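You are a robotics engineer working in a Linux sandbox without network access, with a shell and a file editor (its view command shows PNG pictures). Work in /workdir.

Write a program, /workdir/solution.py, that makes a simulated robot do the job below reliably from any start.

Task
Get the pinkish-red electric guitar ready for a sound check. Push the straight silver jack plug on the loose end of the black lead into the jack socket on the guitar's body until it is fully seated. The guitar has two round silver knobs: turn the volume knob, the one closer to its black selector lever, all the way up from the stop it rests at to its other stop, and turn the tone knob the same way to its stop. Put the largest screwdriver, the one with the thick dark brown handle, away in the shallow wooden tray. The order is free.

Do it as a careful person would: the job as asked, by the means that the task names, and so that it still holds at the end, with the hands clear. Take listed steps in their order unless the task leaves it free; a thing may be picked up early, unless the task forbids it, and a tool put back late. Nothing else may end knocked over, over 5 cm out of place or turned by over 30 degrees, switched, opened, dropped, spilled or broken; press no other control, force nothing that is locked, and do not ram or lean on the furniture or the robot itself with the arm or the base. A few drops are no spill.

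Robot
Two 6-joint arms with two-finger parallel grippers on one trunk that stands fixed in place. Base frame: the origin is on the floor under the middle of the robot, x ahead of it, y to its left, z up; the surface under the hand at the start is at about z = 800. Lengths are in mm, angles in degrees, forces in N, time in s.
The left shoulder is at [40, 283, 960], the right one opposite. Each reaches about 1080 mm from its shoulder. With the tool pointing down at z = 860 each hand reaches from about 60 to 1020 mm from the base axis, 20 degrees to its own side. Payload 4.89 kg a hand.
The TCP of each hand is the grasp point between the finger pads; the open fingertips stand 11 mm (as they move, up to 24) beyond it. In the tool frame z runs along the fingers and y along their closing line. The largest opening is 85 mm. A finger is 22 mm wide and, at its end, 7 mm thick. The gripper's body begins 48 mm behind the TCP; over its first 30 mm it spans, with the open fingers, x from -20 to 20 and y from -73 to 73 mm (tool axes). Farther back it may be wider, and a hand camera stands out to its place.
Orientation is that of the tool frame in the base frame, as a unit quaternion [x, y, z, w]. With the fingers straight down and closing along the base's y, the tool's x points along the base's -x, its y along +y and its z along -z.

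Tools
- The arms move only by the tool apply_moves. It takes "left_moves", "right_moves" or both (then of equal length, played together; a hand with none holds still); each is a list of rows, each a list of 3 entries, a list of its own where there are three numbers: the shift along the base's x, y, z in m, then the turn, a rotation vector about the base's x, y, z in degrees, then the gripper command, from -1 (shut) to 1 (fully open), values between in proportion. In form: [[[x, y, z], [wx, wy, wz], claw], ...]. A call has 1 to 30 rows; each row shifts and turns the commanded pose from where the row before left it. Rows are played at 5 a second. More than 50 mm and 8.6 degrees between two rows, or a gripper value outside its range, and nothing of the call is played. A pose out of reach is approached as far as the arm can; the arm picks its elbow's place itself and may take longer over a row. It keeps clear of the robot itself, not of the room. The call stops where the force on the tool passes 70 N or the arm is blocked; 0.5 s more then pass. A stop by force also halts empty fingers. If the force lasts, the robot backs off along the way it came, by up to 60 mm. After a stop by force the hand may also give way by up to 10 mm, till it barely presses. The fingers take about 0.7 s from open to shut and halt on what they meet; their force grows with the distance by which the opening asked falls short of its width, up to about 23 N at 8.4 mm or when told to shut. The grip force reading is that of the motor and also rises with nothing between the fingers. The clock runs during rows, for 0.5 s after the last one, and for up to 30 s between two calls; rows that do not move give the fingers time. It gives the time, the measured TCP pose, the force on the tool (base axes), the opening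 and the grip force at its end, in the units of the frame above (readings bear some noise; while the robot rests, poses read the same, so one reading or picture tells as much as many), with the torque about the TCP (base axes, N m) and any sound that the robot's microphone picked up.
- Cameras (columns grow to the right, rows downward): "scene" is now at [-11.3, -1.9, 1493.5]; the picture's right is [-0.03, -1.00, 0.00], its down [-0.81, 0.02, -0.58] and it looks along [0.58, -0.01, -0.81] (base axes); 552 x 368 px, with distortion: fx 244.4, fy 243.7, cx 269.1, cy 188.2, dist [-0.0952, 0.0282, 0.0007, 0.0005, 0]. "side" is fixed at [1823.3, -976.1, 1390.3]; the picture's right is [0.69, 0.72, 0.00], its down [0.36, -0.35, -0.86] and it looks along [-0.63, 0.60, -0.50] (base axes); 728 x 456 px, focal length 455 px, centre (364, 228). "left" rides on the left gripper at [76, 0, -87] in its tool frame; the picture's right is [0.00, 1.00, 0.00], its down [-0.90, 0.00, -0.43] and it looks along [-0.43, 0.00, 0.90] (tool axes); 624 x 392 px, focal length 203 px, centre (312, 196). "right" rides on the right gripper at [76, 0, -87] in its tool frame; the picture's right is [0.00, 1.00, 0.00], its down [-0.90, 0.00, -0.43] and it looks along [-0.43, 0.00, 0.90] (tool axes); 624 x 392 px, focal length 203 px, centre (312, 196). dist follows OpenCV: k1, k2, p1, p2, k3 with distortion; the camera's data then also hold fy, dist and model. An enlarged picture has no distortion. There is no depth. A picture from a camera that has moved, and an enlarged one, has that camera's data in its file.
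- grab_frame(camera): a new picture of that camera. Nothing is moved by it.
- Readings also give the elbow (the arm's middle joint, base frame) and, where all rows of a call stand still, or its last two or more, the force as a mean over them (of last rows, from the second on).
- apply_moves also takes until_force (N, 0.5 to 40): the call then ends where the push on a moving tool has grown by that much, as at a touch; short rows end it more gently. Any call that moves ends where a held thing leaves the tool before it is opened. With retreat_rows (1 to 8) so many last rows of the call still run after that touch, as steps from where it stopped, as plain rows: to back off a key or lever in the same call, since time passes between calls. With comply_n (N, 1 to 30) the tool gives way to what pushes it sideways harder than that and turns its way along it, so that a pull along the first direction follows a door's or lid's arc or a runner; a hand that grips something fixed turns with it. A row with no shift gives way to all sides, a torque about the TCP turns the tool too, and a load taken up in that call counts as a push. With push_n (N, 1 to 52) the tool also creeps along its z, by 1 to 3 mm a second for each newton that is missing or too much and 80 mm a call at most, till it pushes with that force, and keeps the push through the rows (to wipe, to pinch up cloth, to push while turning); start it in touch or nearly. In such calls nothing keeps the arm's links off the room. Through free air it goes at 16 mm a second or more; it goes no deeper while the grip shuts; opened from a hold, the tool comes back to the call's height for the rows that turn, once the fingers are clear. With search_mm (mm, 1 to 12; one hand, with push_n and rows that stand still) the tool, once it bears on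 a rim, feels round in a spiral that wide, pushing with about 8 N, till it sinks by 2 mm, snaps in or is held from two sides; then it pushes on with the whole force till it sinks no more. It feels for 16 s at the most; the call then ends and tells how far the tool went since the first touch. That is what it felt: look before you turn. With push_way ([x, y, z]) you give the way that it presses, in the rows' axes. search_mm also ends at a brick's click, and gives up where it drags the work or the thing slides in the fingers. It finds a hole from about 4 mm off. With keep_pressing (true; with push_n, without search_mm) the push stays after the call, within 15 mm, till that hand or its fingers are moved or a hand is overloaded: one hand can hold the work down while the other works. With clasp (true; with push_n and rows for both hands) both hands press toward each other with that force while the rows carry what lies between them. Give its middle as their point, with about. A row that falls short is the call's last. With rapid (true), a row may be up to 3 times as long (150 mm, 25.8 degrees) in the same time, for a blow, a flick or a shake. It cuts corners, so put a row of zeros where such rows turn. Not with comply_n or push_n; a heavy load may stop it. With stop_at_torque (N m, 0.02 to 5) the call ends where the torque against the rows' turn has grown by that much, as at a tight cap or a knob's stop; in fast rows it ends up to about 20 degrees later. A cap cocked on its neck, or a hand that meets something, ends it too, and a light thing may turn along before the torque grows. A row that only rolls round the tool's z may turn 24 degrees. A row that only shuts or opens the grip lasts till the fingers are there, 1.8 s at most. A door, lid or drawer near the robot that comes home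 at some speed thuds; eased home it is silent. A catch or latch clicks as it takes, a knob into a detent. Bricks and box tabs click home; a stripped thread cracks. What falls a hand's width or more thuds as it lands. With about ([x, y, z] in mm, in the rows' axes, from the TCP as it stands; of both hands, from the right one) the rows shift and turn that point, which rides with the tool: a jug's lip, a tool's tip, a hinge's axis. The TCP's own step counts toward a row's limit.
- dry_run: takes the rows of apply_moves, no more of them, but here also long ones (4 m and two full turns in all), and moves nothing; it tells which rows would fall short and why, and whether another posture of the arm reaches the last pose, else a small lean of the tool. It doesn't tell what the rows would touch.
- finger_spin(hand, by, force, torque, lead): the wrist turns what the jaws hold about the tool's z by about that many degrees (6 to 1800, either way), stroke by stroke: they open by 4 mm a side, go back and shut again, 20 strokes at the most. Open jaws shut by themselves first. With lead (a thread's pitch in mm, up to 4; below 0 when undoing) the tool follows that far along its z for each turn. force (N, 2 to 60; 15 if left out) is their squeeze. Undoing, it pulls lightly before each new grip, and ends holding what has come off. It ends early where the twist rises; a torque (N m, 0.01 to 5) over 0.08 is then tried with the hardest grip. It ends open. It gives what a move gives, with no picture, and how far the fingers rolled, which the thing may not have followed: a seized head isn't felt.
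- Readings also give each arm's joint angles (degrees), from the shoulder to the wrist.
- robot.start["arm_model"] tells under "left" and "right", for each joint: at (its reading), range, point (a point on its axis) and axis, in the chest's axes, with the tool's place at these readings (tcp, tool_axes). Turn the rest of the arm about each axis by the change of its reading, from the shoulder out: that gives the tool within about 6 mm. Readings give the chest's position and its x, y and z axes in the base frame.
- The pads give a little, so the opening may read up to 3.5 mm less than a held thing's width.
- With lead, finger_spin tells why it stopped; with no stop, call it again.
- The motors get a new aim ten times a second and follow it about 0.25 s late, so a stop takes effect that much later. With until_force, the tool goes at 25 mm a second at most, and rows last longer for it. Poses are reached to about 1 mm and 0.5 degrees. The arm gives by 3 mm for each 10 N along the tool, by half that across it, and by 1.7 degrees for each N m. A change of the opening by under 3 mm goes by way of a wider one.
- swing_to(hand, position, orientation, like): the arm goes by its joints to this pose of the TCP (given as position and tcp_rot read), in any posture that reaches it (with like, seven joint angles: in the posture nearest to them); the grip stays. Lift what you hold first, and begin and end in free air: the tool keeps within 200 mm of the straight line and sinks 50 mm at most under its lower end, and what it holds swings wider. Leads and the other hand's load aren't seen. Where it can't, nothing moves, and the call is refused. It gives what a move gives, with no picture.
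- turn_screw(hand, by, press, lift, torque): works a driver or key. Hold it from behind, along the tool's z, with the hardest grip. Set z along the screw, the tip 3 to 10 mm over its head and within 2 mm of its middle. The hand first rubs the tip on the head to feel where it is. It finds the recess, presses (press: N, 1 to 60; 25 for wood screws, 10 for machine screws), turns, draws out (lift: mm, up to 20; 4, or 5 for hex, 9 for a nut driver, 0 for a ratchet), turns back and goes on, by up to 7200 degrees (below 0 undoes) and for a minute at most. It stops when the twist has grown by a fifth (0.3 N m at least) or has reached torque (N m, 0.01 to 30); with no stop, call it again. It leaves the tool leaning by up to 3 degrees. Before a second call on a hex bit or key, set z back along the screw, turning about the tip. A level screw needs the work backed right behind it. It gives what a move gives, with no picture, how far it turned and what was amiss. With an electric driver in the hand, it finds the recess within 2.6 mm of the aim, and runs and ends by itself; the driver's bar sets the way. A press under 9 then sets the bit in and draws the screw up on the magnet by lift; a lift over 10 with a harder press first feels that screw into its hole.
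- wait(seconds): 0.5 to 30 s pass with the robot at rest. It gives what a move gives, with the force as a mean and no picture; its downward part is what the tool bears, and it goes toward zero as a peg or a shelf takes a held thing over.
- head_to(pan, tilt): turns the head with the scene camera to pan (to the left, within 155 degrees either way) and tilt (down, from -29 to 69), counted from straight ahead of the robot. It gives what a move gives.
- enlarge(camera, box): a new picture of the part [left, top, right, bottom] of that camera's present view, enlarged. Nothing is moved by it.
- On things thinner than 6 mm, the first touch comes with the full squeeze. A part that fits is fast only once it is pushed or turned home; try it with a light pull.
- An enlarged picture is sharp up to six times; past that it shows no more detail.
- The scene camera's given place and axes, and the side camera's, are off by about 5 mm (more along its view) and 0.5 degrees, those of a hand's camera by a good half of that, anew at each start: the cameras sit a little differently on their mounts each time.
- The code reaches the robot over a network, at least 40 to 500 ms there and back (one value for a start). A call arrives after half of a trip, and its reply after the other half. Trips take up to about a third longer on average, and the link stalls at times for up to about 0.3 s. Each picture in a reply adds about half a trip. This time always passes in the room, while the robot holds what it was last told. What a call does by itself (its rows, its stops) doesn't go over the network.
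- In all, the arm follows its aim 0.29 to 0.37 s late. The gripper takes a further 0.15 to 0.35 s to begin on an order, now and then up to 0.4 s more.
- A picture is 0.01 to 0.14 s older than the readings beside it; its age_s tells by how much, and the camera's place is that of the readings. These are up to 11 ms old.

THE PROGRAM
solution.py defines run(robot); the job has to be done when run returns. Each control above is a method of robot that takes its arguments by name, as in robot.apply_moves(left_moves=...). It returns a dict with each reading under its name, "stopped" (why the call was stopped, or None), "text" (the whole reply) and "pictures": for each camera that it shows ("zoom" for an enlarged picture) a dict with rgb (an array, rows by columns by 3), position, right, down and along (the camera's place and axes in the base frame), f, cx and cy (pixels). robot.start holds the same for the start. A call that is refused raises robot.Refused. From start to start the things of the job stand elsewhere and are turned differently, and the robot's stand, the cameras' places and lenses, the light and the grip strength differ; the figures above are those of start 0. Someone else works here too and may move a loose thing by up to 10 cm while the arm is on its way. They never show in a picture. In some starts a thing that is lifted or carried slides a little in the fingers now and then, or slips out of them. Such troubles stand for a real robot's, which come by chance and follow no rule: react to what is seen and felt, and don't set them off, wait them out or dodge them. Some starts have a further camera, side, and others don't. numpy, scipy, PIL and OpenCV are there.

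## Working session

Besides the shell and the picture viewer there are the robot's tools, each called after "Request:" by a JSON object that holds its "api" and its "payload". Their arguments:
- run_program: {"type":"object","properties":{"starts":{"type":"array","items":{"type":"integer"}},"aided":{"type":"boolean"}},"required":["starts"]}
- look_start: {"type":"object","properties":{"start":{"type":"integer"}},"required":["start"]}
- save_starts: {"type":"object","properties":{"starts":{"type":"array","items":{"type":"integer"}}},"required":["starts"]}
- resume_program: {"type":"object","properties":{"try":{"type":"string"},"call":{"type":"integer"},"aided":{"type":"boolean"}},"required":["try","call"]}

Start 0 reads:
clock: 0.0
left_position: [568.8, 211.1, 1105.8]
left_tcp_rot: [0.0, 1.0, 0.0, 0.0]
left_contact_force: [-0.2, 0.7, 0.0]
left_torque: [0.01, 0.02, 0.01]
left_gripper_width: 85.1
left_finger_force: 0.0
left_joint angles: [8.2, 5.8, 0.0, 89.3, 95.1, 90.0, 8.2]
left_elbow: [101.1, 406.6, 1384.1]
right_position: [608.4, -325.3, 1098.8]
right_tcp_rot: [0.0, 1.0, 0.0, 0.0]
right_contact_force: [-0.8, 0.5, -0.5]
right_torque: [-0.04, 0.01, 0.0]
right_gripper_width: 85.1
right_finger_force: 0.1
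right_joint angles: [-4.1, 6.8, 0.0, 89.2, 96.0, 90.0, -4.1]
right_elbow: [110.5, -416.5, 1380.1]
chest position: [0.1, 0.2, 960.1]
chest axes: [[1.0, -0.0002, 0.0], [0.0002, 1.0, 0.0], [0.0, 0.0, 1.0]]
head pan, tilt: [-1.5, 54.4]
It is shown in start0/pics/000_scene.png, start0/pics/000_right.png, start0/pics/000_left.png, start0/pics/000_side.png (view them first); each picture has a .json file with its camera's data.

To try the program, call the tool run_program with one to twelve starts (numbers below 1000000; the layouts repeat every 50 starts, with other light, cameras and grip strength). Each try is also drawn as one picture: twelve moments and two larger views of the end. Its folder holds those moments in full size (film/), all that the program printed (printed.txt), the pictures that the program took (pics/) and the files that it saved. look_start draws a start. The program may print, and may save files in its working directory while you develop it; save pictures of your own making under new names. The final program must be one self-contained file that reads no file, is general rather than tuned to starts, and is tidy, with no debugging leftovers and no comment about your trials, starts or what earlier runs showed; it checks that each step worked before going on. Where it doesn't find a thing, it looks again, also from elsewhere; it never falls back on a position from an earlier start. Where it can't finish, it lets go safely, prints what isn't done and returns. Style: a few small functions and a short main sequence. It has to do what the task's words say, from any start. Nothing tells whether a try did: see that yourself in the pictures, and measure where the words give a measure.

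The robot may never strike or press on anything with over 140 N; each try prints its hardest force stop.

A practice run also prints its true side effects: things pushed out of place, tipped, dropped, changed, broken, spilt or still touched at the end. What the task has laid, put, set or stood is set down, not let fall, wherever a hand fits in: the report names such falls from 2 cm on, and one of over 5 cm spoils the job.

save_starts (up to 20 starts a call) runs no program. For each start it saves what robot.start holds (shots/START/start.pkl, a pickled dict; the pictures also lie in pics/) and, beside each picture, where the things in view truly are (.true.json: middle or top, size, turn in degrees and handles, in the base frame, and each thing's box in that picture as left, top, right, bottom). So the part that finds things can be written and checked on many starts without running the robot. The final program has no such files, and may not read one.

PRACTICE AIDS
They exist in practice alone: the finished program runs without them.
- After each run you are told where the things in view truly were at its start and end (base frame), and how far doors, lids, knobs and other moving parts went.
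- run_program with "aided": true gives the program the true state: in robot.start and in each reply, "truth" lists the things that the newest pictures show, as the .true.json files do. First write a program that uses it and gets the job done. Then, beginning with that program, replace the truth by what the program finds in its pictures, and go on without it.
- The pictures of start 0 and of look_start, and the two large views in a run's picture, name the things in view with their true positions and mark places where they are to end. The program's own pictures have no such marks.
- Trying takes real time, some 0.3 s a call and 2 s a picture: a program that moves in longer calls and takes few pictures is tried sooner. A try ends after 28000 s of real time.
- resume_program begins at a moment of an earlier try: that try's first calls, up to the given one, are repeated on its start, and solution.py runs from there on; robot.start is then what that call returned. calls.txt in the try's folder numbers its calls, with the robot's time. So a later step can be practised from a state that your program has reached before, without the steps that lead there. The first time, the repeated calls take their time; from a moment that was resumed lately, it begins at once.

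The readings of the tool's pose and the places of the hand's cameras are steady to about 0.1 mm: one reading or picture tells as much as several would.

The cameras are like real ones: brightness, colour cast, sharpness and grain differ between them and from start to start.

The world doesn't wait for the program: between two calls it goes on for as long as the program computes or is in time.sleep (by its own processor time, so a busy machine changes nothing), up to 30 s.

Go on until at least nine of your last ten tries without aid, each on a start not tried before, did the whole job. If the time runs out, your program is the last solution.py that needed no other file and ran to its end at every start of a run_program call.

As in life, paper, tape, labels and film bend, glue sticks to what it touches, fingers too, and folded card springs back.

```bash
cd /workdir; ls -laR . | head -50; cat start0/pics/*.json; nproc; free -g; python3 -c "import numpy, scipy, cv2, PIL; print(numpy.__version__, scipy.__version__, cv2.__version__, PIL.__version__)"; python3 --version; pip list 2>/dev/null
```

```text
.:
total 16
drwxr-xr-x  4 agent agent 4096 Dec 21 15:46 .
drwxr-xr-x 22 root  root  4096 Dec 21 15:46 ..
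drwxr-xr-x  2 agent agent 4096 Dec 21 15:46 pics
drwxr-xr-x  3 agent agent 4096 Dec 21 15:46 start0

./pics:
total 8
drwxr-xr-x 2 agent agent 4096 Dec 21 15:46 .
drwxr-xr-x 4 agent agent 4096 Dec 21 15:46 ..

./start0:
total 12
drwxr-xr-x 3 agent agent 4096 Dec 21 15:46 .
drwxr-xr-x 4 agent agent 4096 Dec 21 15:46 ..
drwxr-xr-x 2 agent agent 4096 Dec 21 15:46 pics

./start0/pics:
total 1624
drwxr-xr-x 2 agent agent   4096 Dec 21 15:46 .
drwxr-xr-x 3 agent agent   4096 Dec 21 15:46 ..
-rw-r--r-- 1 agent agent    192 Jan  1  1970 000_left.json
-rw-r--r-- 1 agent agent 354443 Jan  1  1970 000_left.png
-rw-r--r-- 1 agent agent    194 Jan  1  1970 000_right.json
-rw-r--r-- 1 agent agent 367805 Jan  1  1970 000_right.png
-rw-r--r-- 1 agent agent    274 Jan  1  1970 000_scene.json
-rw-r--r-- 1 agent agent 296154 Jan  1  1970 000_scene.png
-rw-r--r-- 1 agent agent    196 Jan  1  1970 000_side.json
-rw-r--r-- 1 agent agent 612640 Jan  1  1970 000_side.png
{"position": [491.5, 210.8, 1193.5], "right": [-0.0016, 1.0, 0.0002], "down": [0.9027, 0.0014, 0.4303], "along": [0.4303, 0.0008, -0.9027], "f": 202.9, "cx": 312.0, "cy": 196.0, "age_s": 0.04}{"position": [533.0, -324.8, 1186.5], "right": [-0.0015, 1.0, 0.0005], "down": [0.9028, 0.0011, 0.4302], "along": [0.4302, 0.0011, -0.9028], "f": 202.9, "cx": 312.0, "cy": 196.0, "age_s": 0.017}{"position": [-11.3, -1.9, 1493.5], "right": [-0.0257, -0.9997, 0.0], "down": [-0.8133, 0.0209, -0.5815], "along": [0.5813, -0.0149, -0.8136], "f": 244.4, "cx": 269.1, "cy": 188.2, "fy": 243.7, "dist": [-0.0952, 0.0282, 0.0007, 0.0005, 0], "model": "radial", "age_s": 0.024}{"position": [1823.3, -976.1, 1390.3], "right": [0.6891, 0.7247, 0.0], "down": [0.364, -0.3461, -0.8647], "along": [-0.6266, 0.5959, -0.5023], "f": 455.2, "cx": 364.0, "cy": 228.0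, "age_s": 0.035}2
               total        used        free      shared  buff/cache   available
Mem:               3           0           3           0           0           3
Swap:              0           0           0
2.3.5 1.16.1 4.12.0 12.3.0
Python 3.13.15
```

View /workdir/start0/pics/000_scene.png

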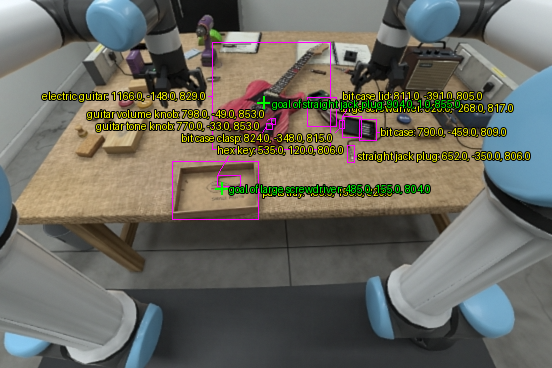

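View /workdir/start0/pics/000_right.png

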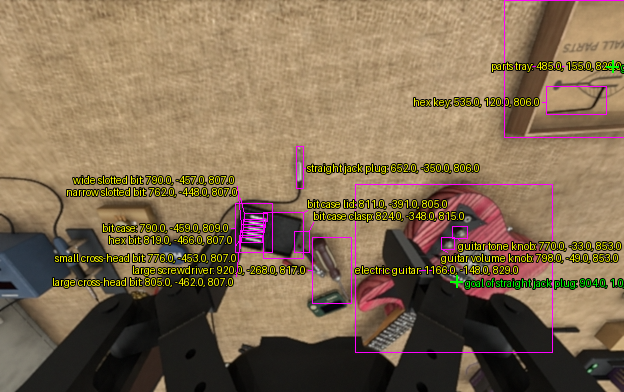

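View /workdir/start0/pics/000_left.png

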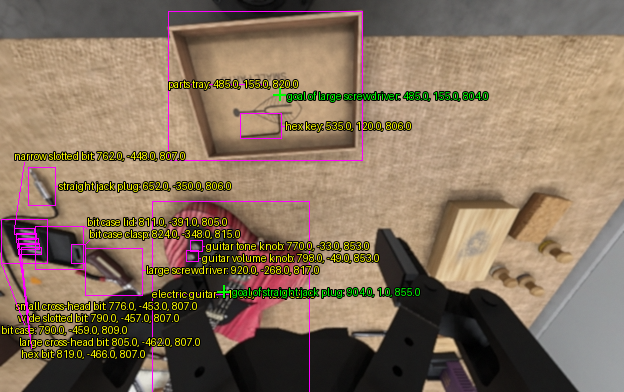

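View /workdir/start0/pics/000_side.png

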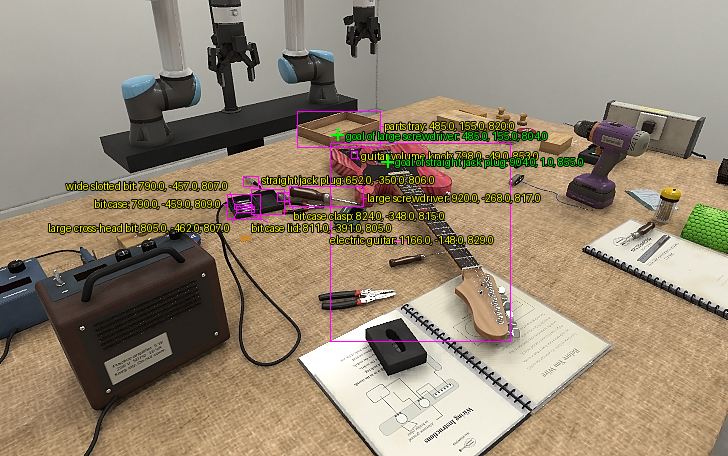

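Request:
{"api": "save_starts", "payload": {"starts": [0,1,2,3,4,5,6,7,8,9,10,11,12,13,14,15,16,17,18,19]}}

```text
shots/0: start.pkl, pics/000_scene.true.json, pics/000_right.true.json, pics/000_left.true.json, pics/000_side.true.json
shots/1: start.pkl, pics/000_scene.true.json, pics/000_right.true.json, pics/000_left.true.json, pics/000_side.true.json
shots/2: start.pkl, pics/000_scene.true.json, pics/000_right.true.json, pics/000_left.true.json, pics/000_side.true.json
shots/3: start.pkl, pics/000_scene.true.json, pics/000_right.true.json, pics/000_left.true.json, pics/000_side.true.json
shots/4: start.pkl, pics/000_scene.true.json, pics/000_right.true.json, pics/000_left.true.json, pics/000_side.true.json
shots/5: start.pkl, pics/000_scene.true.json, pics/000_right.true.json, pics/000_left.true.json, pics/000_side.true.json
shots/6: start.pkl, pics/000_scene.true.json, pics/000_right.true.json, pics/000_left.true.json, pics/000_side.true.json
shots/7: start.pkl, pics/000_scene.true.json, pics/000_right.true.json, pics/000_left.true.json, pics/000_side.true.json
shots/8: start.pkl, pics/000_scene.true.json, pics/000_right.true.json, pics/000_left.true.json, pics/000_side.true.json
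shots/9: start.pkl, pics/000_scene.true.json, pics/000_right.true.json, pics/000_left.true.json, pics/000_side.true.json
shots/10: start.pkl, pics/000_scene.true.json, pics/000_right.true.json, pics/000_left.true.json, pics/000_side.true.json
shots/11: start.pkl, pics/000_scene.true.json, pics/000_right.true.json, pics/000_left.true.json, pics/000_side.true.json
shots/12: start.pkl, pics/000_scene.true.json, pics/000_right.true.json, pics/000_left.true.json, pics/000_side.true.json
shots/13: start.pkl, pics/000_scene.true.json, pics/000_right.true.json, pics/000_left.true.json, pics/000_side.true.json
shots/14: start.pkl, pics/000_scene.true.json, pics/000_right.true.json, pics/000_left.true.json, pics/000_side.true.json
shots/15: start.pkl, pics/000_scene.true.json, pics/000_right.true.json, pics/000_left.true.json, pics/000_side.true.json
shots/16: start.pkl, pics/000_scene.true.json, pics/000_right.true.json, pics/000_left.true.json, pics/000_side.true.json
shots/17: start.pkl, pics/000_scene.true.json, pics/000_right.true.json, pics/000_left.true.json, pics/000_side.true.json
shots/18: start.pkl, pics/000_scene.true.json, pics/000_right.true.json, pics/000_left.true.json, pics/000_side.true.json
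shots/19: start.pkl, pics/000_scene.true.json, pics/000_right.true.json, pics/000_left.true.json, pics/000_side.true.json
```

```bash
cd /workdir; ls -R shots/0; cat shots/0/pics/000_scene.true.json; echo; python3 -c "
import pickle
d=pickle.load(open('shots/0/start.pkl','rb'))
for k,v in d.items():
    if k=='pictures':
        for c,p in v.items(): print(c,{a:(b.shape if a=='rgb' else b) for a,b in p.items()})
    else: print(k,':',v)
"
```

```text
shots/0:
pics
start.pkl

shots/0/pics:
000_left.json
000_left.png
000_left.true.json
000_right.json
000_right.png
000_right.true.json
000_scene.json
000_scene.png
000_scene.true.json
000_side.json
000_side.png
000_side.true.json
{"time_s": 0.0, "things": [{"name": "straight jack plug", "centre": [652.0, -350.0, 806.0], "size": [13.0, 13.0, 84.0], "yaw": -90.0, "tilt": 90, "foot_top_z": [800.0, 813.0], "box": [347, 145, 354, 162]}, {"name": "electric guitar", "centre": [1166.0, -148.0, 829.0], "size": [964.0, 333.0, 58.0], "yaw": -30.0, "tilt": 0, "foot_top_z": [800.0, 858.0], "box": [212, 42, 330, 149]}, {"name": "guitar volume knob", "centre": [798.0, -49.0, 853.0], "handles": [[798.0, -49.0, 855.0]], "moves": "turns", "axis": [0.0, 0.0, -1.0], "pivot": [798.0, -49.0, 845.0], "now": 0.0, "shut_open": [0.0, 300.0], "box": [271, 118, 275, 124]}, {"name": "guitar tone knob", "centre": [770.0, -33.0, 853.0], "handles": [[770.0, -33.0, 855.0]], "moves": "turns", "axis": [0.0, 0.0, -1.0], "pivot": [770.0, -33.0, 845.0], "now": 150.0, "shut_open": [0.0, 300.0], "box": [266, 123, 272, 129]}, {"name": "large screwdriver", "centre": [920.0, -268.0, 817.0], "size": [225.0, 34.0, 34.0], "yaw": 24.0, "tilt": 13, "foot_top_z": [796.0, 837.0], "box": [307, 97, 336, 126]}, {"name": "parts tray", "top": [485.0, 155.0, 804.0], "size": [174.0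, 254.0], "yaw": 3.0}, {"name": "hex key", "centre": [535.0, 120.0, 806.0], "size": [38.0, 81.0, 5.0], "yaw": 7.0, "tilt": 0, "foot_top_z": [803.0, 809.0], "box": [217, 175, 240, 186]}, {"name": "parts tray", "centre": [485.0, 155.0, 820.0], "size": [190.0, 270.0, 40.0], "yaw": 3.0, "tilt": 0, "foot_top_z": [800.0, 840.0], "box": [172, 161, 258, 219]}, {"name": "narrow slotted bit", "centre": [762.0, -448.0, 807.0], "size": [50.0, 7.0, 6.0], "yaw": -107.0, "tilt": 0, "foot_top_z": [804.0, 810.0]}, {"name": "bit case clasp", "centre": [824.0, -348.0, 815.0], "handles": [[826.0, -340.0, 815.0]], "moves": "turns", "axis": [0.96, -0.29, 0.0], "pivot": [821.0, -359.0, 815.0], "now": -0.0, "shut_open": [90.0, 0.0], "box": [339, 120, 344, 128]}, {"name": "small cross-head bit", "centre": [776.0, -453.0, 807.0], "size": [50.0, 7.0, 6.0], "yaw": -107.0, "tilt": 0, "foot_top_z": [804.0, 810.0]}, {"name": "bit case lid", "centre": [811.0, -391.0, 805.0], "handles": [[820.0, -360.0, 816.0]], "moves": "turns", "axis": [0.96, -0.29, 0.0], "pivot": [801.0, -424.0, 818.0], "now": 0.0, "shut_open": [180.0, 0.0], "box": [342, 116, 361, 137]}, {"name": "wide slotted bit", "centre": [790.0, -457.0, 807.0], "size": [50.0, 7.0, 6.0], "yaw": -107.0, "tilt": 0, "foot_top_z": [804.0, 810.0]}, {"name": "bit case", "centre": [790.0, -459.0, 809.0], "size": [70.0, 105.0, 18.0], "yaw": -107.0, "tilt": 0, "foot_top_z": [800.0, 818.0], "box": [359, 119, 376, 140]}, {"name": "large cross-head bit", "centre": [805.0, -462.0, 807.0], "size": [50.0, 7.0, 6.0], "yaw": -107.0, "tilt": 0, "foot_top_z": [804.0, 810.0]}, {"name": "hex bit", "centre": [819.0, -466.0, 807.0], "size": [50.0, 7.0, 6.0], "yaw": -107.0, "tilt": 0, "foot_top_z": [804.0, 810.0]}]}
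stopped : None
text : clock: 0.0
left_position: [568.8, 211.1, 1105.8]
left_tcp_rot: [0.0, 1.0, 0.0, 0.0]
left_contact_force: [-0.2, 0.7, 0.0]
left_torque: [0.01, 0.02, 0.01]
left_gripper_width: 85.1
left_finger_force: 0.0
left_joint angles: [8.2, 5.8, 0.0, 89.3, 95.1, 90.0, 8.2]
left_elbow: [101.1, 406.6, 1384.1]
right_position: [608.4, -325.3, 1098.8]
right_tcp_rot: [0.0, 1.0, 0.0, 0.0]
right_contact_force: [-0.8, 0.5, -0.5]
right_torque: [-0.04, 0.01, 0.0]
right_gripper_width: 85.1
right_finger_force: 0.1
right_joint angles: [-4.1, 6.8, 0.0, 89.2, 96.0, 90.0, -4.1]
right_elbow: [110.5, -416.5, 1380.1]
chest position: [0.1, 0.2, 960.1]
chest axes: [[1.0, -0.0002, 0.0], [0.0002, 1.0, 0.0], [0.0, 0.0, 1.0]]
head pan, tilt: [-1.5, 54.4]
clock : 0.0
left_position : [568.8, 211.1, 1105.8]
left_tcp_rot : [0.0, 1.0, 0.0, 0.0]
left_contact_force : [-0.2, 0.7, 0.0]
left_torque : [0.01, 0.02, 0.01]
left_gripper_width : 85.1
left_finger_force : 0.0
left_joint angles : [8.2, 5.8, 0.0, 89.3, 95.1, 90.0, 8.2]
left_elbow : [101.1, 406.6, 1384.1]
right_position : [608.4, -325.3, 1098.8]
right_tcp_rot : [0.0, 1.0, 0.0, 0.0]
right_contact_force : [-0.8, 0.5, -0.5]
right_torque : [-0.04, 0.01, 0.0]
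right_gripper_width : 85.1
right_finger_force : 0.1
right_joint angles : [-4.1, 6.8, 0.0, 89.2, 96.0, 90.0, -4.1]
right_elbow : [110.5, -416.5, 1380.1]
chest position : [0.1, 0.2, 960.1]
chest axes : [[1.0, -0.0002, 0.0], [0.0002, 1.0, 0.0], [0.0, 0.0, 1.0]]
head pan, tilt : [-1.5, 54.4]
scene {'position': array([ -11.3,   -1.9, 1493.5]), 'right': array([-0.0257, -0.9997,  0.    ]), 'down': array([-0.8133,  0.0209, -0.5815]), 'along': array([ 0.5813, -0.0149, -0.8136]), 'f': 244.4, 'cx': 269.1, 'cy': 188.2, 'fy': 243.7, 'dist': array([-0.0952,  0.0282,  0.0007,  0.0005,  0.    ]), 'model': 'radial', 'age_s': 0.024, 'rgb': (368, 552, 3)}
right {'position': array([ 533. , -324.8, 1186.5]), 'right': array([-1.5e-03,  1.0e+00,  5.0e-04]), 'down': array([0.9028, 0.0011, 0.4302]), 'along': array([ 0.4302,  0.0011, -0.9028]), 'f': 202.9, 'cx': 312.0, 'cy': 196.0, 'age_s': 0.017, 'rgb': (392, 624, 3)}
left {'position': array([ 491.5,  210.8, 1193.5]), 'right': array([-1.6e-03,  1.0e+00,  2.0e-04]), 'down': array([0.9027, 0.0014, 0.4303]), 'along': array([ 4.303e-01,  8.000e-04, -9.027e-01]), 'f': 202.9, 'cx': 312.0, 'cy': 196.0, 'age_s': 0.04, 'rgb': (392, 624, 3)}
side {'position': array([1823.3, -976.1, 1390.3]), 'right': array([0.6891, 0.7247, 0.    ]), 'down': array([ 0.364 , -0.3461, -0.8647]), 'along': array([-0.6266,  0.5959, -0.5023]), 'f': 455.2, 'cx': 364.0, 'cy': 228.0, 'age_s': 0.035, 'rgb': (456, 728, 3)}
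arm_model : {'left': {'at': [8.19, 5.76, 0.0, 89.35, 95.12, 89.98, 8.19], 'range': [[-170.0, 170.0], [-95.0, 112.0], [0.0, 0.0], [2.0, 164.0], [-66.0, 273.0], [-170.0, 170.0], [-175.0, 175.0]], 'point': [[60.0, 420.0, 0.0], [40.3, 283.4, 0.0], [40.3, 283.4, 0.0], [101.2, 407.0, 422.9], [487.7, 351.4, 387.9], [469.6, 225.7, 387.9], [568.6, 211.4, 288.0]], 'axis': [[0.0, 0.0, -1.0], [0.1425, 0.9898, 0.0], [0.0, 0.0, 0.0], [0.1425, 0.9898, 0.0], [-0.1425, -0.9898, 0.0], [0.9898, -0.1425, 0.0002], [-0.0002, 0.0003, 1.0]], 'slides': [False, False, False, False, False, False, False], 'tcp': [568.6, 211.3, 145.9], 'tool_axes': [[-1.0, 0.0, -0.0002], [0.0, 1.0, -0.0003], [0.0002, -0.0003, -1.0]]}, 'right': {'at': [-4.12, 6.83, 0.0, 89.19, 96.02, 90.01, -4.11], 'range': [[-170.0, 170.0], [-95.0, 112.0], [0.0, 0.0], [2.0, 164.0], [-66.0, 273.0], [-170.0, 170.0], [-175.0, 175.0]], 'point': [[60.0, -420.0, 0.0], [69.9, -282.4, 0.0], [69.9, -282.4, 0.0], [110.9, -416.6, 422.0], [499.7, -444.7, 380.9], [508.8, -318.0, 380.9], [608.6, -325.2, 280.9]], 'axis': [[0.0, 0.0, 1.0], [0.0718, 0.9974, 0.0], [0.0, 0.0, 0.0], [0.0718, 0.9974, 0.0], [-0.0718, -0.9974, 0.0], [-0.9974, 0.0718, 0.0], [0.0, -0.0001, -1.0]], 'slides': [False, False, False, False, False, False, False], 'tcp': [608.6, -325.2, 138.8], 'tool_axes': [[-1.0, 0.0002, 0.0], [0.0002, 1.0, -0.0001], [0.0, -0.0001, -1.0]]}}
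```

```bash
cd /workdir; mkdir -p dev; cat > dev/truths.py <<'E'
import json,glob,sys,pickle,os
for s in sorted(int(x) for x in os.listdir('shots')):
    T={}
    for f in glob.glob(f'shots/{s}/pics/*.true.json'):
        for t in json.load(open(f))['things']:
            T.setdefault(t['name'],{}).update(t)
    d=pickle.load(open(f'shots/{s}/start.pkl','rb'))
    g=lambda n,k:T.get(n,{}).get(k)
    print(s,'side' in d['pictures'],'plug',g('straight jack plug','centre'),g('straight jack plug','yaw'),'| gtr',g('electric guitar','centre'),g('electric guitar','yaw'),'| vol',g('guitar volume knob','centre'),g('guitar volume knob','now'),'tone',g('guitar tone knob','centre'),g('guitar tone knob','now'),'| sd',g('large screwdriver','centre'),g('large screwdriver','yaw'),'| tray',g('parts tray','centre'),g('parts tray','yaw'),g('parts tray','size'))
    print('    ',[n for n in T if 'bit' not in n and n not in('straight jack plug','electric guitar','guitar volume knob','guitar tone knob','large screwdriver','parts tray')], d['left_position'],d['right_position'],d['head pan, tilt'],d['chest position'])
E
python3 dev/truths.py
python3 -c "
import pickle,numpy as np,cv2
for k in range(0,20,4):
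    ims=[]
    for s in range(k,k+4):
        d=pickle.load(open(f'shots/{s}/start.pkl','rb'))
        im=d['pictures']['scene']['rgb'][:260,60:500]
        ims.append(cv2.resize(im,None,fx=2,fy=2,interpolation=cv2.INTER_CUBIC))
    cv2.imwrite(f'dev/sc{k}.png',np.vstack([np.hstack(ims[:2]),np.hstack(ims[2:])])[...,::-1])
"
```

```text
0 True plug [652.0, -350.0, 806.0] -90.0 | gtr [1166.0, -148.0, 829.0] -30.0 | vol [798.0, -49.0, 853.0] 0.0 tone [770.0, -33.0, 853.0] 150.0 | sd [920.0, -268.0, 817.0] 24.0 | tray [485.0, 155.0, 820.0] 3.0 [190.0, 270.0, 40.0]
     ['hex key'] [568.8, 211.1, 1105.8] [608.4, -325.3, 1098.8] [-1.5, 54.4] [0.1, 0.2, 960.1]
1 True plug [602.0, -300.0, 806.0] -90.0 | gtr [1116.0, -98.0, 829.0] -30.0 | vol [748.0, 1.0, 853.0] 0.0 tone [720.0, 17.0, 853.0] 150.0 | sd [870.0, -218.0, 817.0] 24.0 | tray [464.0, 471.0, 820.0] -5.0 [190.0, 270.0, 40.0]
     ['hex key'] [507.7, 237.7, 1174.9] [506.9, -239.2, 1167.7] [8.2, 53.4] [0.0, -0.1, 959.9]
2 True plug [652.0, -350.0, 806.0] -90.0 | gtr [1166.0, -148.0, 829.0] -30.0 | vol [798.0, -49.0, 853.0] 0.0 tone [770.0, -33.0, 853.0] 150.0 | sd [920.0, -268.0, 817.0] 24.0 | tray [547.0, 368.0, 820.0] -86.0 [190.0, 270.0, 40.0]
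     ['hex key'] [539.1, 153.8, 1153.5] [595.4, -385.7, 1146.0] [1.7, 48.9] [-0.1, 0.1, 960.0]
3 True plug [602.0, -300.0, 806.0] -90.0 | gtr [1116.0, -98.0, 829.0] -30.0 | vol [748.0, 1.0, 853.0] 0.0 tone [720.0, 17.0, 853.0] 150.0 | sd [870.0, -218.0, 817.0] 24.0 | tray None 88.0 [174.0, 254.0]
     ['pickup selector switch', 'diagonal pliers'] [632.5, 203.0, 1074.8] [602.1, -247.7, 1078.1] [0.4, 44.4] [0.0, 0.1, 959.9]
4 True plug [602.0, -350.0, 806.0] -90.0 | gtr [1116.0, -148.0, 829.0] -30.0 | vol [748.0, -49.0, 853.0] 0.0 tone [720.0, -33.0, 853.0] 150.0 | sd [870.0, -268.0, 817.0] 24.0 | tray [515.0, 379.0, 820.0] -93.0 [190.0, 270.0, 40.0]
     ['hex key'] [528.5, 186.2, 1154.8] [552.5, -294.0, 1176.2] [4.1, 44.1] [-0.1, -0.2, 959.9]
5 True plug [602.0, -300.0, 806.0] -90.0 | gtr [1116.0, -98.0, 829.0] -30.0 | vol [748.0, 1.0, 853.0] 0.0 tone [720.0, 17.0, 853.0] 150.0 | sd [870.0, -218.0, 817.0] 24.0 | tray [479.0, 380.0, 820.0] 6.0 [190.0, 270.0, 40.0]
     ['hex key', 'pickup selector switch'] [632.0, 208.8, 1089.8] [563.1, -284.6, 1101.0] [12.8, 54.5] [-0.0, 0.1, 960.0]
6 True plug [552.0, -300.0, 806.0] -90.0 | gtr [1066.0, -98.0, 829.0] -30.0 | vol [698.0, 1.0, 853.0] 0.0 tone [670.0, 17.0, 853.0] 150.0 | sd [820.0, -218.0, 817.0] 24.0 | tray [391.0, 270.0, 820.0] -2.0 [190.0, 270.0, 40.0]
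     ['hex key'] [591.9, 277.2, 1129.7] [575.5, -335.2, 1176.5] [-4.6, 48.5] [-0.1, 0.0, 959.9]
7 True plug [552.0, -400.0, 806.0] -90.0 | gtr [1066.0, -198.0, 829.0] -30.0 | vol [698.0, -99.0, 853.0] 0.0 tone [670.0, -83.0, 853.0] 150.0 | sd [820.0, -318.0, 817.0] 24.0 | tray [435.0, 107.0, 820.0] 180.0 [190.0, 270.0, 40.0]
     ['hex key'] [543.7, 136.3, 1113.3] [566.0, -386.0, 1135.6] [-12.2, 55.3] [0.0, 0.1, 960.1]
8 True plug [602.0, -350.0, 806.0] -90.0 | gtr [1116.0, -148.0, 829.0] -30.0 | vol [748.0, -49.0, 853.0] 0.0 tone [720.0, -33.0, 853.0] 150.0 | sd [870.0, -268.0, 817.0] 24.0 | tray [515.0, 351.0, 820.0] -87.0 [190.0, 270.0, 40.0]
     ['hex key'] [526.7, 191.4, 1086.4] [494.9, -263.3, 1167.3] [2.6, 38.4] [-0.1, 0.1, 960.0]
9 True plug [602.0, -300.0, 806.0] -90.0 | gtr [1116.0, -98.0, 829.0] -30.0 | vol [748.0, 1.0, 853.0] 0.0 tone [720.0, 17.0, 853.0] 150.0 | sd [870.0, -218.0, 817.0] 24.0 | tray [577.0, 416.0, 820.0] -93.0 [190.0, 270.0, 40.0]
     ['hex key', 'diagonal pliers'] [537.2, 160.8, 1162.5] [523.3, -200.7, 1119.0] [6.8, 46.0] [0.1, -0.0, 960.1]
10 True plug [652.0, -400.0, 806.0] -90.0 | gtr [1166.0, -198.0, 829.0] -30.0 | vol [798.0, -99.0, 853.0] 0.0 tone [770.0, -83.0, 853.0] 150.0 | sd [920.0, -318.0, 817.0] 24.0 | tray [516.0, 373.0, 820.0] 2.0 [190.0, 270.0, 40.0]
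     ['hex key'] [596.5, 125.3, 1104.1] [485.3, -280.5, 1137.6] [5.5, 47.8] [0.1, 0.1, 959.9]
11 True plug [602.0, -350.0, 806.0] -90.0 | gtr [1116.0, -148.0, 829.0] -30.0 | vol [748.0, -49.0, 853.0] 0.0 tone [720.0, -33.0, 853.0] 150.0 | sd [870.0, -268.0, 817.0] 24.0 | tray [465.0, 287.0, 820.0] -89.0 [190.0, 270.0, 40.0]
     ['hex key'] [571.5, 198.9, 1135.4] [524.4, -341.1, 1176.7] [3.0, 41.7] [0.1, -0.1, 960.0]
12 True plug [652.0, -350.0, 806.0] -90.0 | gtr [1166.0, -148.0, 829.0] -30.0 | vol [798.0, -49.0, 853.0] 0.0 tone [770.0, -33.0, 853.0] 150.0 | sd [920.0, -268.0, 817.0] 24.0 | tray [545.0, 123.0, 820.0] -4.0 [190.0, 270.0, 40.0]
     ['hex key'] [459.4, 118.5, 1168.5] [490.1, -347.4, 1101.9] [-18.4, 45.2] [0.1, -0.1, 960.1]
13 True plug [602.0, -300.0, 806.0] -90.0 | gtr [1116.0, -98.0, 829.0] -30.0 | vol [748.0, 1.0, 853.0] 0.0 tone [720.0, 17.0, 853.0] 150.0 | sd [870.0, -218.0, 817.0] 24.0 | tray [456.0, 407.0, 820.0] 92.0 [190.0, 270.0, 40.0]
     ['hex key', 'diagonal pliers'] [564.8, 263.6, 1135.6] [520.9, -206.5, 1084.2] [11.4, 43.0] [0.0, 0.1, 960.0]
14 True plug [602.0, -300.0, 806.0] -90.0 | gtr [1116.0, -98.0, 829.0] -30.0 | vol [748.0, 1.0, 853.0] 0.0 tone [720.0, 17.0, 853.0] 150.0 | sd [870.0, -218.0, 817.0] 24.0 | tray [512.0, 459.0, 820.0] 175.0 [190.0, 270.0, 40.0]
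     ['pickup selector switch', 'hex key', 'diagonal pliers'] [572.2, 254.4, 1084.7] [534.9, -167.9, 1070.6] [3.8, 42.2] [-0.1, 0.1, 959.8]
15 True plug [552.0, -400.0, 806.0] -90.0 | gtr [1066.0, -198.0, 829.0] -30.0 | vol [698.0, -99.0, 853.0] 0.0 tone [670.0, -83.0, 853.0] 150.0 | sd [820.0, -318.0, 817.0] 24.0 | tray [473.0, 367.0, 820.0] -4.0 [190.0, 270.0, 40.0]
     ['hex key'] [462.9, 103.1, 1158.9] [529.3, -381.7, 1176.9] [-4.3, 52.5] [-0.1, 0.2, 959.9]
16 True plug [552.0, -350.0, 806.0] -90.0 | gtr [1066.0, -148.0, 829.0] -30.0 | vol [698.0, -49.0, 853.0] 0.0 tone [670.0, -33.0, 853.0] 150.0 | sd [820.0, -268.0, 817.0] 24.0 | tray [400.0, 152.0, 820.0] 164.0 [190.0, 270.0, 40.0]
     ['hex key'] [467.5, 79.9, 1173.5] [464.1, -314.3, 1157.2] [-2.8, 55.0] [-0.0, -0.2, 960.1]
17 True plug [552.0, -400.0, 806.0] -90.0 | gtr [1066.0, -198.0, 829.0] -30.0 | vol [698.0, -99.0, 853.0] 0.0 tone [670.0, -83.0, 853.0] 150.0 | sd [820.0, -318.0, 817.0] 24.0 | tray [417.0, 144.0, 820.0] 15.0 [190.0, 270.0, 40.0]
     ['hex key'] [465.8, 90.0, 1156.6] [643.8, -400.3, 1131.0] [-20.7, 47.3] [0.0, -0.1, 960.0]
18 True plug [552.0, -300.0, 806.0] -90.0 | gtr [1066.0, -98.0, 829.0] -30.0 | vol [698.0, 1.0, 853.0] 0.0 tone [670.0, 17.0, 853.0] 150.0 | sd [820.0, -218.0, 817.0] 24.0 | tray [418.0, 328.0, 820.0] 11.0 [190.0, 270.0, 40.0]
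     ['hex key', 'pickup selector switch', 'ash test board', 'diagonal pliers'] [648.5, 287.3, 1090.4] [528.8, -185.3, 1159.8] [8.7, 46.3] [-0.0, -0.2, 959.9]
19 True plug [552.0, -300.0, 806.0] -90.0 | gtr [1066.0, -98.0, 829.0] -30.0 | vol [698.0, 1.0, 853.0] 0.0 tone [670.0, 17.0, 853.0] 150.0 | sd [820.0, -218.0, 817.0] 24.0 | tray None -164.0 [174.0, 254.0]
     ['diagonal pliers', 'diagonal pliers handle'] [520.9, 207.1, 1104.1] [589.3, -275.1, 1082.3] [14.4, 53.1] [0.1, 0.0, 960.1]
```

View /workdir/dev/sc0.png

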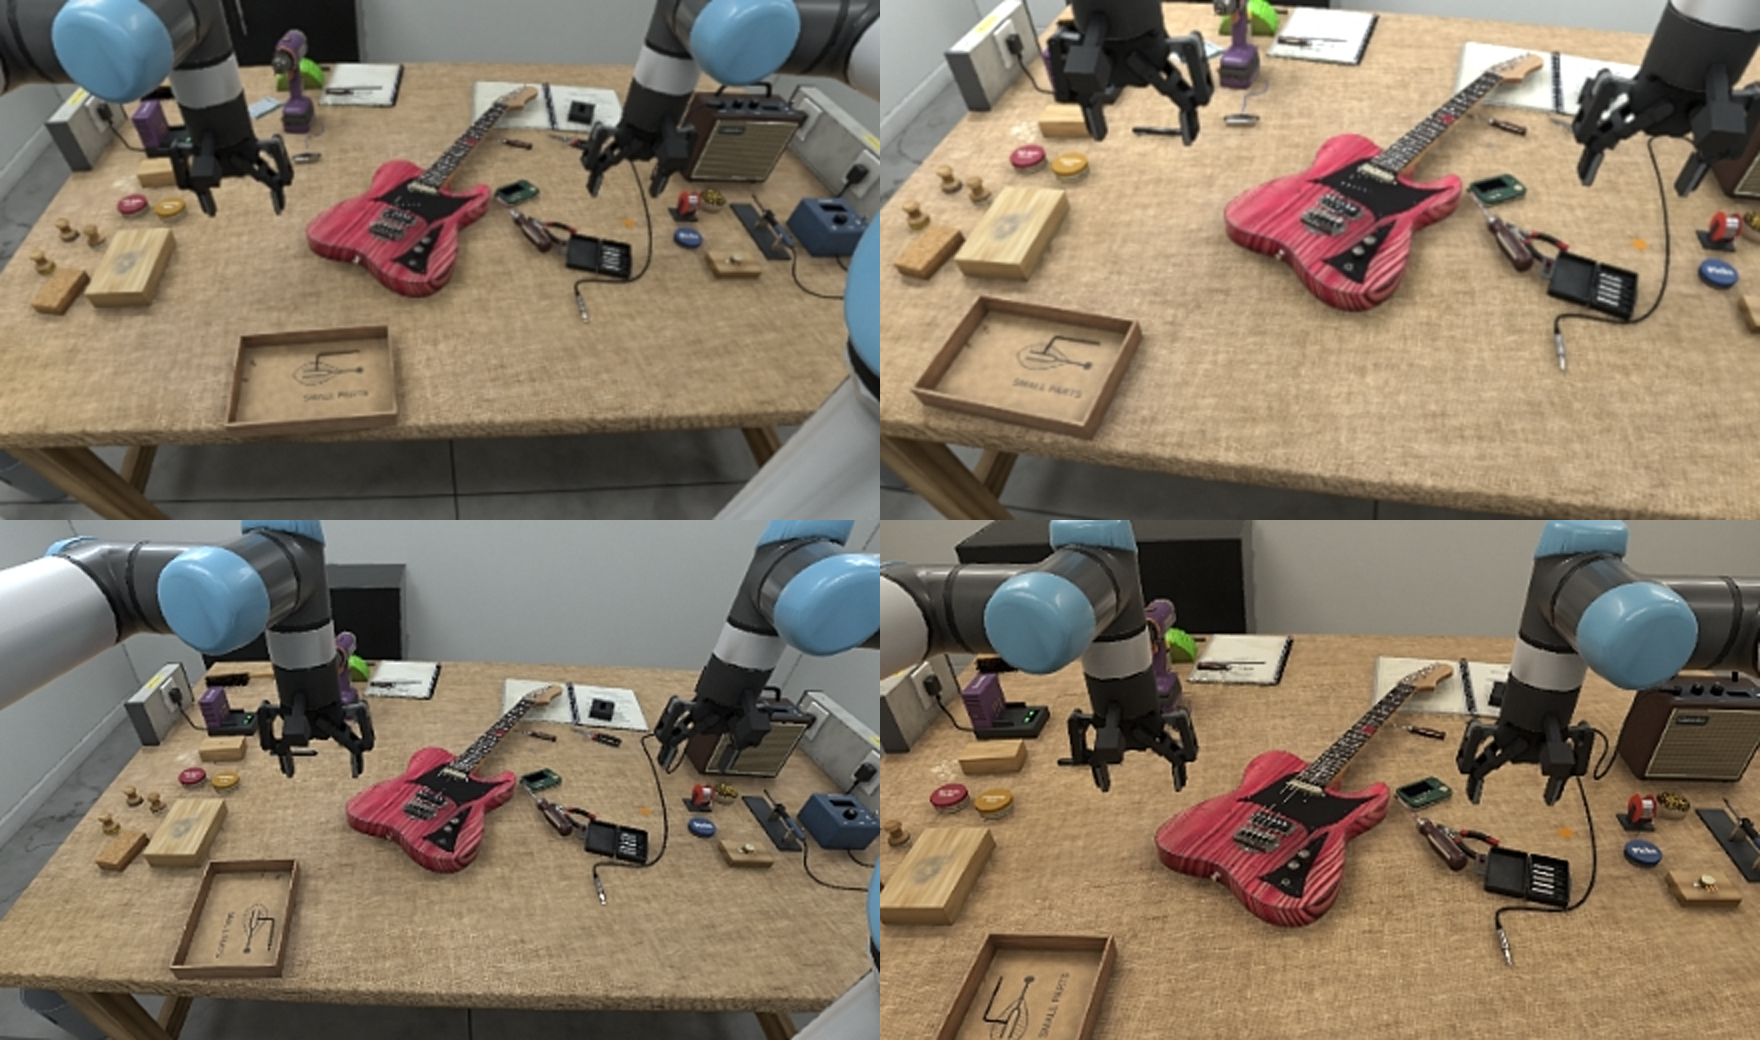

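Request:
{"api": "save_starts", "payload": {"starts": [20,21,22,23,24,25,26,27,28,29,30,31,32,33,34]}}

```text
shots/20: start.pkl, pics/000_scene.true.json, pics/000_right.true.json, pics/000_left.true.json, pics/000_side.true.json
shots/21: start.pkl, pics/000_scene.true.json, pics/000_right.true.json, pics/000_left.true.json, pics/000_side.true.json
shots/22: start.pkl, pics/000_scene.true.json, pics/000_right.true.json, pics/000_left.true.json, pics/000_side.true.json
shots/23: start.pkl, pics/000_scene.true.json, pics/000_right.true.json, pics/000_left.true.json, pics/000_side.true.json
shots/24: start.pkl, pics/000_scene.true.json, pics/000_right.true.json, pics/000_left.true.json, pics/000_side.true.json
shots/25: start.pkl, pics/000_scene.true.json, pics/000_right.true.json, pics/000_left.true.json, pics/000_side.true.json
shots/26: start.pkl, pics/000_scene.true.json, pics/000_right.true.json, pics/000_left.true.json, pics/000_side.true.json
shots/27: start.pkl, pics/000_scene.true.json, pics/000_right.true.json, pics/000_left.true.json, pics/000_side.true.json
shots/28: start.pkl, pics/000_scene.true.json, pics/000_right.true.json, pics/000_left.true.json, pics/000_side.true.json
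shots/29: start.pkl, pics/000_scene.true.json, pics/000_right.true.json, pics/000_left.true.json, pics/000_side.true.json
shots/30: start.pkl, pics/000_scene.true.json, pics/000_right.true.json, pics/000_left.true.json, pics/000_side.true.json
shots/31: start.pkl, pics/000_scene.true.json, pics/000_right.true.json, pics/000_left.true.json, pics/000_side.true.json
shots/32: start.pkl, pics/000_scene.true.json, pics/000_right.true.json, pics/000_left.true.json, pics/000_side.true.json
shots/33: start.pkl, pics/000_scene.true.json, pics/000_right.true.json, pics/000_left.true.json, pics/000_side.true.json
shots/34: start.pkl, pics/000_scene.true.json, pics/000_right.true.json, pics/000_left.true.json, pics/000_side.true.json
```

```bash
cd /workdir; python3 dev/truths.py | tail -30; grep -h -o '{"name": "pickup selector switch[^}]*}' shots/*/pics/*.true.json | head -3;  grep -h -o '{"name": "diagonal pliers[^}]*}' shots/19/pics/*.true.json | head -3; grep -h -o '"name": "[^"]*"' shots/*/pics/*.true.json | sort | uniq -c
```

```text
20 True plug [552.0, -400.0, 806.0] -90.0 | gtr [1066.0, -198.0, 829.0] -30.0 | vol [698.0, -99.0, 853.0] 0.0 tone [670.0, -83.0, 853.0] 150.0 | sd [820.0, -318.0, 817.0] 24.0 | tray [428.0, 52.0, 820.0] -2.0 [190.0, 270.0, 40.0]
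     ['hex key'] [459.2, 118.4, 1170.3] [609.7, -493.3, 1128.9] [-9.0, 42.6] [0.2, 0.2, 960.0]
21 True plug [552.0, -300.0, 806.0] -90.0 | gtr [1066.0, -98.0, 829.0] -30.0 | vol [698.0, 1.0, 853.0] 0.0 tone [670.0, 17.0, 853.0] 150.0 | sd [820.0, -218.0, 817.0] 24.0 | tray [397.0, 290.0, 820.0] 5.0 [190.0, 270.0, 40.0]
     ['hex key'] [538.1, 156.8, 1093.2] [511.0, -230.8, 1164.3] [7.6, 46.3] [0.0, -0.1, 960.1]
22 True plug [602.0, -400.0, 806.0] -90.0 | gtr [1116.0, -198.0, 829.0] -30.0 | vol [748.0, -99.0, 853.0] 0.0 tone [720.0, -83.0, 853.0] 150.0 | sd [870.0, -318.0, 817.0] 24.0 | tray [453.0, 326.0, 820.0] 97.0 [190.0, 270.0, 40.0]
     ['hex key', 'pickup selector switch'] [545.3, 130.0, 1104.8] [580.0, -376.5, 1154.5] [-3.8, 43.9] [0.0, 0.0, 960.1]
23 True plug [652.0, -400.0, 806.0] -90.0 | gtr [1166.0, -198.0, 829.0] -30.0 | vol [798.0, -99.0, 853.0] 0.0 tone [770.0, -83.0, 853.0] 150.0 | sd [920.0, -318.0, 817.0] 24.0 | tray [531.0, 153.0, 820.0] 180.0 [190.0, 270.0, 40.0]
     ['hex key', 'diagonal pliers'] [544.2, 134.5, 1144.9] [625.6, -326.1, 1136.7] [-10.8, 50.8] [0.0, -0.1, 959.8]
24 True plug [602.0, -300.0, 806.0] -90.0 | gtr [1116.0, -98.0, 829.0] -30.0 | vol [748.0, 1.0, 853.0] 0.0 tone [720.0, 17.0, 853.0] 150.0 | sd [870.0, -218.0, 817.0] 24.0 | tray [447.0, 257.0, 820.0] -20.0 [190.0, 270.0, 40.0]
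     ['hex key'] [533.2, 173.1, 1096.2] [650.4, -283.6, 1096.9] [9.1, 44.3] [0.2, -0.0, 959.9]
25 True plug [602.0, -350.0, 806.0] -90.0 | gtr [1116.0, -148.0, 829.0] -30.0 | vol [748.0, -49.0, 853.0] 0.0 tone [720.0, -33.0, 853.0] 150.0 | sd [870.0, -268.0, 817.0] 24.0 | tray [444.0, 173.0, 820.0] -15.0 [190.0, 270.0, 40.0]
     ['hex key'] [535.7, 165.3, 1086.0] [574.1, -411.5, 1118.1] [2.3, 51.4] [-0.1, -0.1, 960.1]
26 True plug [652.0, -350.0, 806.0] -90.0 | gtr [1166.0, -148.0, 829.0] -30.0 | vol [798.0, -49.0, 853.0] 0.0 tone [770.0, -33.0, 853.0] 150.0 | sd [920.0, -268.0, 817.0] 24.0 | tray [631.0, 380.0, 820.0] 83.0 [190.0, 270.0, 40.0]
     [] [544.1, 134.8, 1145.3] [485.3, -280.0, 1104.4] [1.6, 33.9] [-0.1, -0.1, 960.0]
27 True plug [602.0, -300.0, 806.0] -90.0 | gtr [1116.0, -98.0, 829.0] -30.0 | vol [748.0, 1.0, 853.0] 0.0 tone [720.0, 17.0, 853.0] 150.0 | sd [870.0, -218.0, 817.0] 24.0 | tray [434.0, 230.0, 820.0] -10.0 [190.0, 270.0, 40.0]
     ['hex key', 'pickup selector switch'] [568.5, 179.2, 1079.5] [613.3, -308.3, 1113.9] [-4.0, 47.6] [0.1, -0.1, 960.2]
28 True plug [652.0, -400.0, 806.0] -90.0 | gtr [1166.0, -198.0, 829.0] -30.0 | vol [798.0, -99.0, 853.0] 0.0 tone [770.0, -83.0, 853.0] 150.0 | sd [920.0, -318.0, 817.0] 24.0 | tray [572.0, 332.0, 820.0] -98.0 [190.0, 270.0, 40.0]
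     ['hex key'] [531.6, 177.7, 1130.1] [541.3, -401.0, 1144.3] [1.7, 37.2] [0.0, -0.0, 960.1]
29 True plug [602.0, -300.0, 806.0] -90.0 | gtr [1116.0, -98.0, 829.0] -30.0 | vol [748.0, 1.0, 853.0] 0.0 tone [720.0, 17.0, 853.0] 150.0 | sd [870.0, -218.0, 817.0] 24.0 | tray [477.0, 295.0, 820.0] 173.0 [190.0, 270.0, 40.0]
     ['hex key', 'diagonal pliers'] [533.2, 173.0, 1096.4] [524.6, -196.7, 1090.5] [-8.1, 44.4] [-0.0, 0.1, 960.1]
30 True plug [552.0, -350.0, 806.0] -90.0 | gtr [1066.0, -148.0, 829.0] -30.0 | vol [698.0, -49.0, 853.0] 0.0 tone [670.0, -33.0, 853.0] 150.0 | sd [820.0, -268.0, 817.0] 24.0 | tray None 164.0 [174.0, 254.0]
     ['diagonal pliers', 'diagonal pliers handle'] [522.0, 204.4, 1167.8] [654.7, -322.3, 1072.3] [-1.4, 46.8] [-0.1, 0.0, 959.9]
31 True plug [602.0, -400.0, 806.0] -90.0 | gtr [1116.0, -198.0, 829.0] -30.0 | vol [748.0, -99.0, 853.0] 0.0 tone [720.0, -83.0, 853.0] 150.0 | sd [870.0, -318.0, 817.0] 24.0 | tray [455.0, 218.0, 820.0] 168.0 [190.0, 270.0, 40.0]
     ['hex key', 'pickup selector switch'] [549.5, 110.5, 1083.9] [603.4, -329.8, 1102.5] [-0.3, 48.6] [0.2, -0.1, 960.1]
32 True plug [652.0, -300.0, 806.0] -90.0 | gtr [1166.0, -98.0, 829.0] -30.0 | vol [798.0, 1.0, 853.0] 0.0 tone [770.0, 17.0, 853.0] 150.0 | sd [920.0, -218.0, 817.0] 24.0 | tray [518.0, 180.0, 820.0] -180.0 [190.0, 270.0, 40.0]
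     ['hex key'] [594.3, 238.8, 1134.5] [510.0, -232.4, 1109.3] [-2.4, 41.1] [-0.0, 0.0, 960.0]
33 True plug [602.0, -350.0, 806.0] -90.0 | gtr [1116.0, -148.0, 829.0] -30.0 | vol [748.0, -49.0, 853.0] 0.0 tone [720.0, -33.0, 853.0] 150.0 | sd [870.0, -268.0, 817.0] 24.0 | tray [474.0, 344.0, 820.0] -2.0 [190.0, 270.0, 40.0]
     ['hex key'] [459.8, 116.1, 1173.0] [557.9, -356.0, 1173.5] [1.3, 49.5] [0.1, -0.1, 960.1]
34 True plug [552.0, -350.0, 806.0] -90.0 | gtr [1066.0, -148.0, 829.0] -30.0 | vol [698.0, -49.0, 853.0] 0.0 tone [670.0, -33.0, 853.0] 150.0 | sd [820.0, -268.0, 817.0] 24.0 | tray None 10.0 [174.0, 254.0]
     ['hex key', 'diagonal pliers'] [544.9, 131.9, 1133.8] [539.3, -346.7, 1099.5] [-3.9, 55.0] [-0.1, -0.1, 960.1]
{"name": "pickup selector switch", "centre": [778.0, -13.0, 858.0], "handles": [[777.0, -13.0, 860.0]], "moves": "turns", "axis": [0.5, 0.87, 0.0], "pivot": [789.0, -20.0, 834.0], "now": -28.0, "shut_open": [-28.0, 28.0], "box": [173, 256, 180, 262]}
{"name": "pickup selector switch", "centre": [778.0, -13.0, 858.0], "handles": [[777.0, -13.0, 860.0]], "moves": "turns", "axis": [0.5, 0.87, 0.0], "pivot": [789.0, -20.0, 834.0], "now": -28.0, "shut_open": [-28.0, 28.0], "box": [384, 272, 393, 279]}
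{"name": "pickup selector switch", "centre": [778.0, -13.0, 858.0], "handles": [[777.0, -13.0, 860.0]], "moves": "turns", "axis": [0.5, 0.87, 0.0], "pivot": [789.0, -20.0, 834.0], "now": -28.0, "shut_open": [-28.0, 28.0]}
{"name": "diagonal pliers", "centre": [793.0, -278.0, 805.0], "size": [116.0, 42.0, 10.0], "yaw": -131.0, "tilt": 0, "foot_top_z": [800.0, 810.0], "box": [91, 239, 133, 271]}
{"name": "diagonal pliers handle", "centre": [810.0, -307.0, 805.0], "handles": [[809.0, -320.0, 805.0]], "moves": "turns", "axis": [0.0, 0.0, 1.0], "pivot": [825.0, -258.0, 805.0], "now": 0.0, "shut_open": [0.0, -24.0], "box": [86, 253, 132, 270]}
{"name": "diagonal pliers", "centre": [793.0, -278.0, 805.0], "size": [116.0, 42.0, 10.0], "yaw": -131.0, "tilt": 0, "foot_top_z": [800.0, 810.0], "box": [294, 219, 325, 258]}
      4 "name": "ash test board"
    128 "name": "bit case clasp"
    124 "name": "bit case lid"
    120 "name": "bit case"
      8 "name": "diagonal pliers handle"
     40 "name": "diagonal pliers"
    140 "name": "electric guitar"
    140 "name": "guitar tone knob"
    140 "name": "guitar volume knob"
     56 "name": "hex bit"
    124 "name": "hex key"
    104 "name": "large cross-head bit"
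    140 "name": "large screwdriver"
    132 "name": "narrow slotted bit"
    264 "name": "parts tray"
     28 "name": "pickup selector switch"
    128 "name": "small cross-head bit"
    140 "name": "straight jack plug"
    124 "name": "wide slotted bit"
```

```bash
cd /workdir; cat > dev/base.py <<'E'
import numpy as np, cv2, pickle
from scipy.spatial.transform import Rotation as Rot
DOWN = Rot.from_quat([0,1,0,0])
def down(yaw=0): return Rot.from_euler('z',yaw,degrees=True)*DOWN
class B:
    def __init__(s,robot):
        s.r=robot; s.last=robot.start; s.claw={'left':1,'right':1}; s.n=0
    def pose(s,h): return np.array(s.last[h+'_position'],float), Rot.from_quat(s.last[h+'_tcp_rot'])
    def go(s,h,p=None,R=None,claw=None,step=40,**kw):
        p0,R0=s.pose(h)
        p=p0 if p is None else np.array(p,float); R=R0 if R is None else R
        if claw is not None: s.claw[h]=claw
        d=p-p0; w=(R*R0.inv()).as_rotvec(degrees=True)
        n=int(max(1,np.ceil(np.linalg.norm(d)/step),np.ceil(np.linalg.norm(w)/8)))
        rows=[[list(d/n/1000),list(w/n),s.claw[h]]]*n
        for i in range(0,n,30):
            s.last=s.r.apply_moves(**{h+'_moves':rows[i:i+30]},**kw)
            if s.last['stopped']: break
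        print('go',h,np.round(p,1),'->',s.last[h+'_position'],s.last['stopped'],s.last[h+'_contact_force'],s.last[h+'_gripper_width'],s.last[h+'_joint angles'])
        return s.last
    def save(s,name,pic):
        pickle.dump(pic,open(name+'.pkl','wb')); cv2.imwrite(name+'.png',pic['rgb'][...,::-1])
    def grab(s,c,name):
        r=s.r.grab_frame(camera=c); s.save(name,r['pictures'][c]); return r['pictures'][c]
    def zoom(s,c,box,name):
        r=s.r.enlarge(camera=c,box=[int(round(b)) for b in box]); s.save(name,r['pictures']['zoom']); return r['pictures']['zoom']
def proj(pic,P):
    d=np.asarray(P,float)-pic['position']; z=d@pic['along']
    return np.stack([pic['cx']+pic['f']*(d@pic['right'])/z, pic['cy']+pic['f']*(d@pic['down'])/z],-1)
E
cat dev/base.py > solution.py; cat >> solution.py <<'E'
def run(robot):
    b=B(robot)
    print(robot.start['truth'] if 'truth' in robot.start else None)
    print([m for m in dir(robot) if not m.startswith('_')])
    r=b.go('right',[760,-100,1000],down(0))
    print(r['text']); print(r.keys(), r['pictures'].keys())
    b.go('right',[790,-40,930],down(0))
    p=b.grab('right','g1')
    u,v=proj(p,[770,-33,850])
    z=b.zoom('right',[u-100,v-70,u+100,v+70],'g1z'); print({k:(v.shape if k=='rgb' else v) for k,v in z.items()})
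    z=b.zoom('right',[u-50,v-50,u+50,v+50],'g1zz'); print({k:(v.shape if k=='rgb' else v) for k,v in z.items()})
    b.go('right',[790,-40,1000],down(0))
    b.go('right',[900,-270,950],down(0))
    p=b.grab('right','s1')
    u,v=proj(p,[890,-280,817])
    z=b.zoom('right',[u-130,v-100,u+130,v+100],'s1z')
    b.go('right',[680,-350,900],down(0))
    p=b.grab('right','p1')
    u,v=proj(p,[660,-350,806])
    z=b.zoom('right',[u-90,v-70,u+90,v+70],'p1z')
    z=b.zoom('scene',[220,80,400,180],'scz')
E
```

```text
(no output)
```

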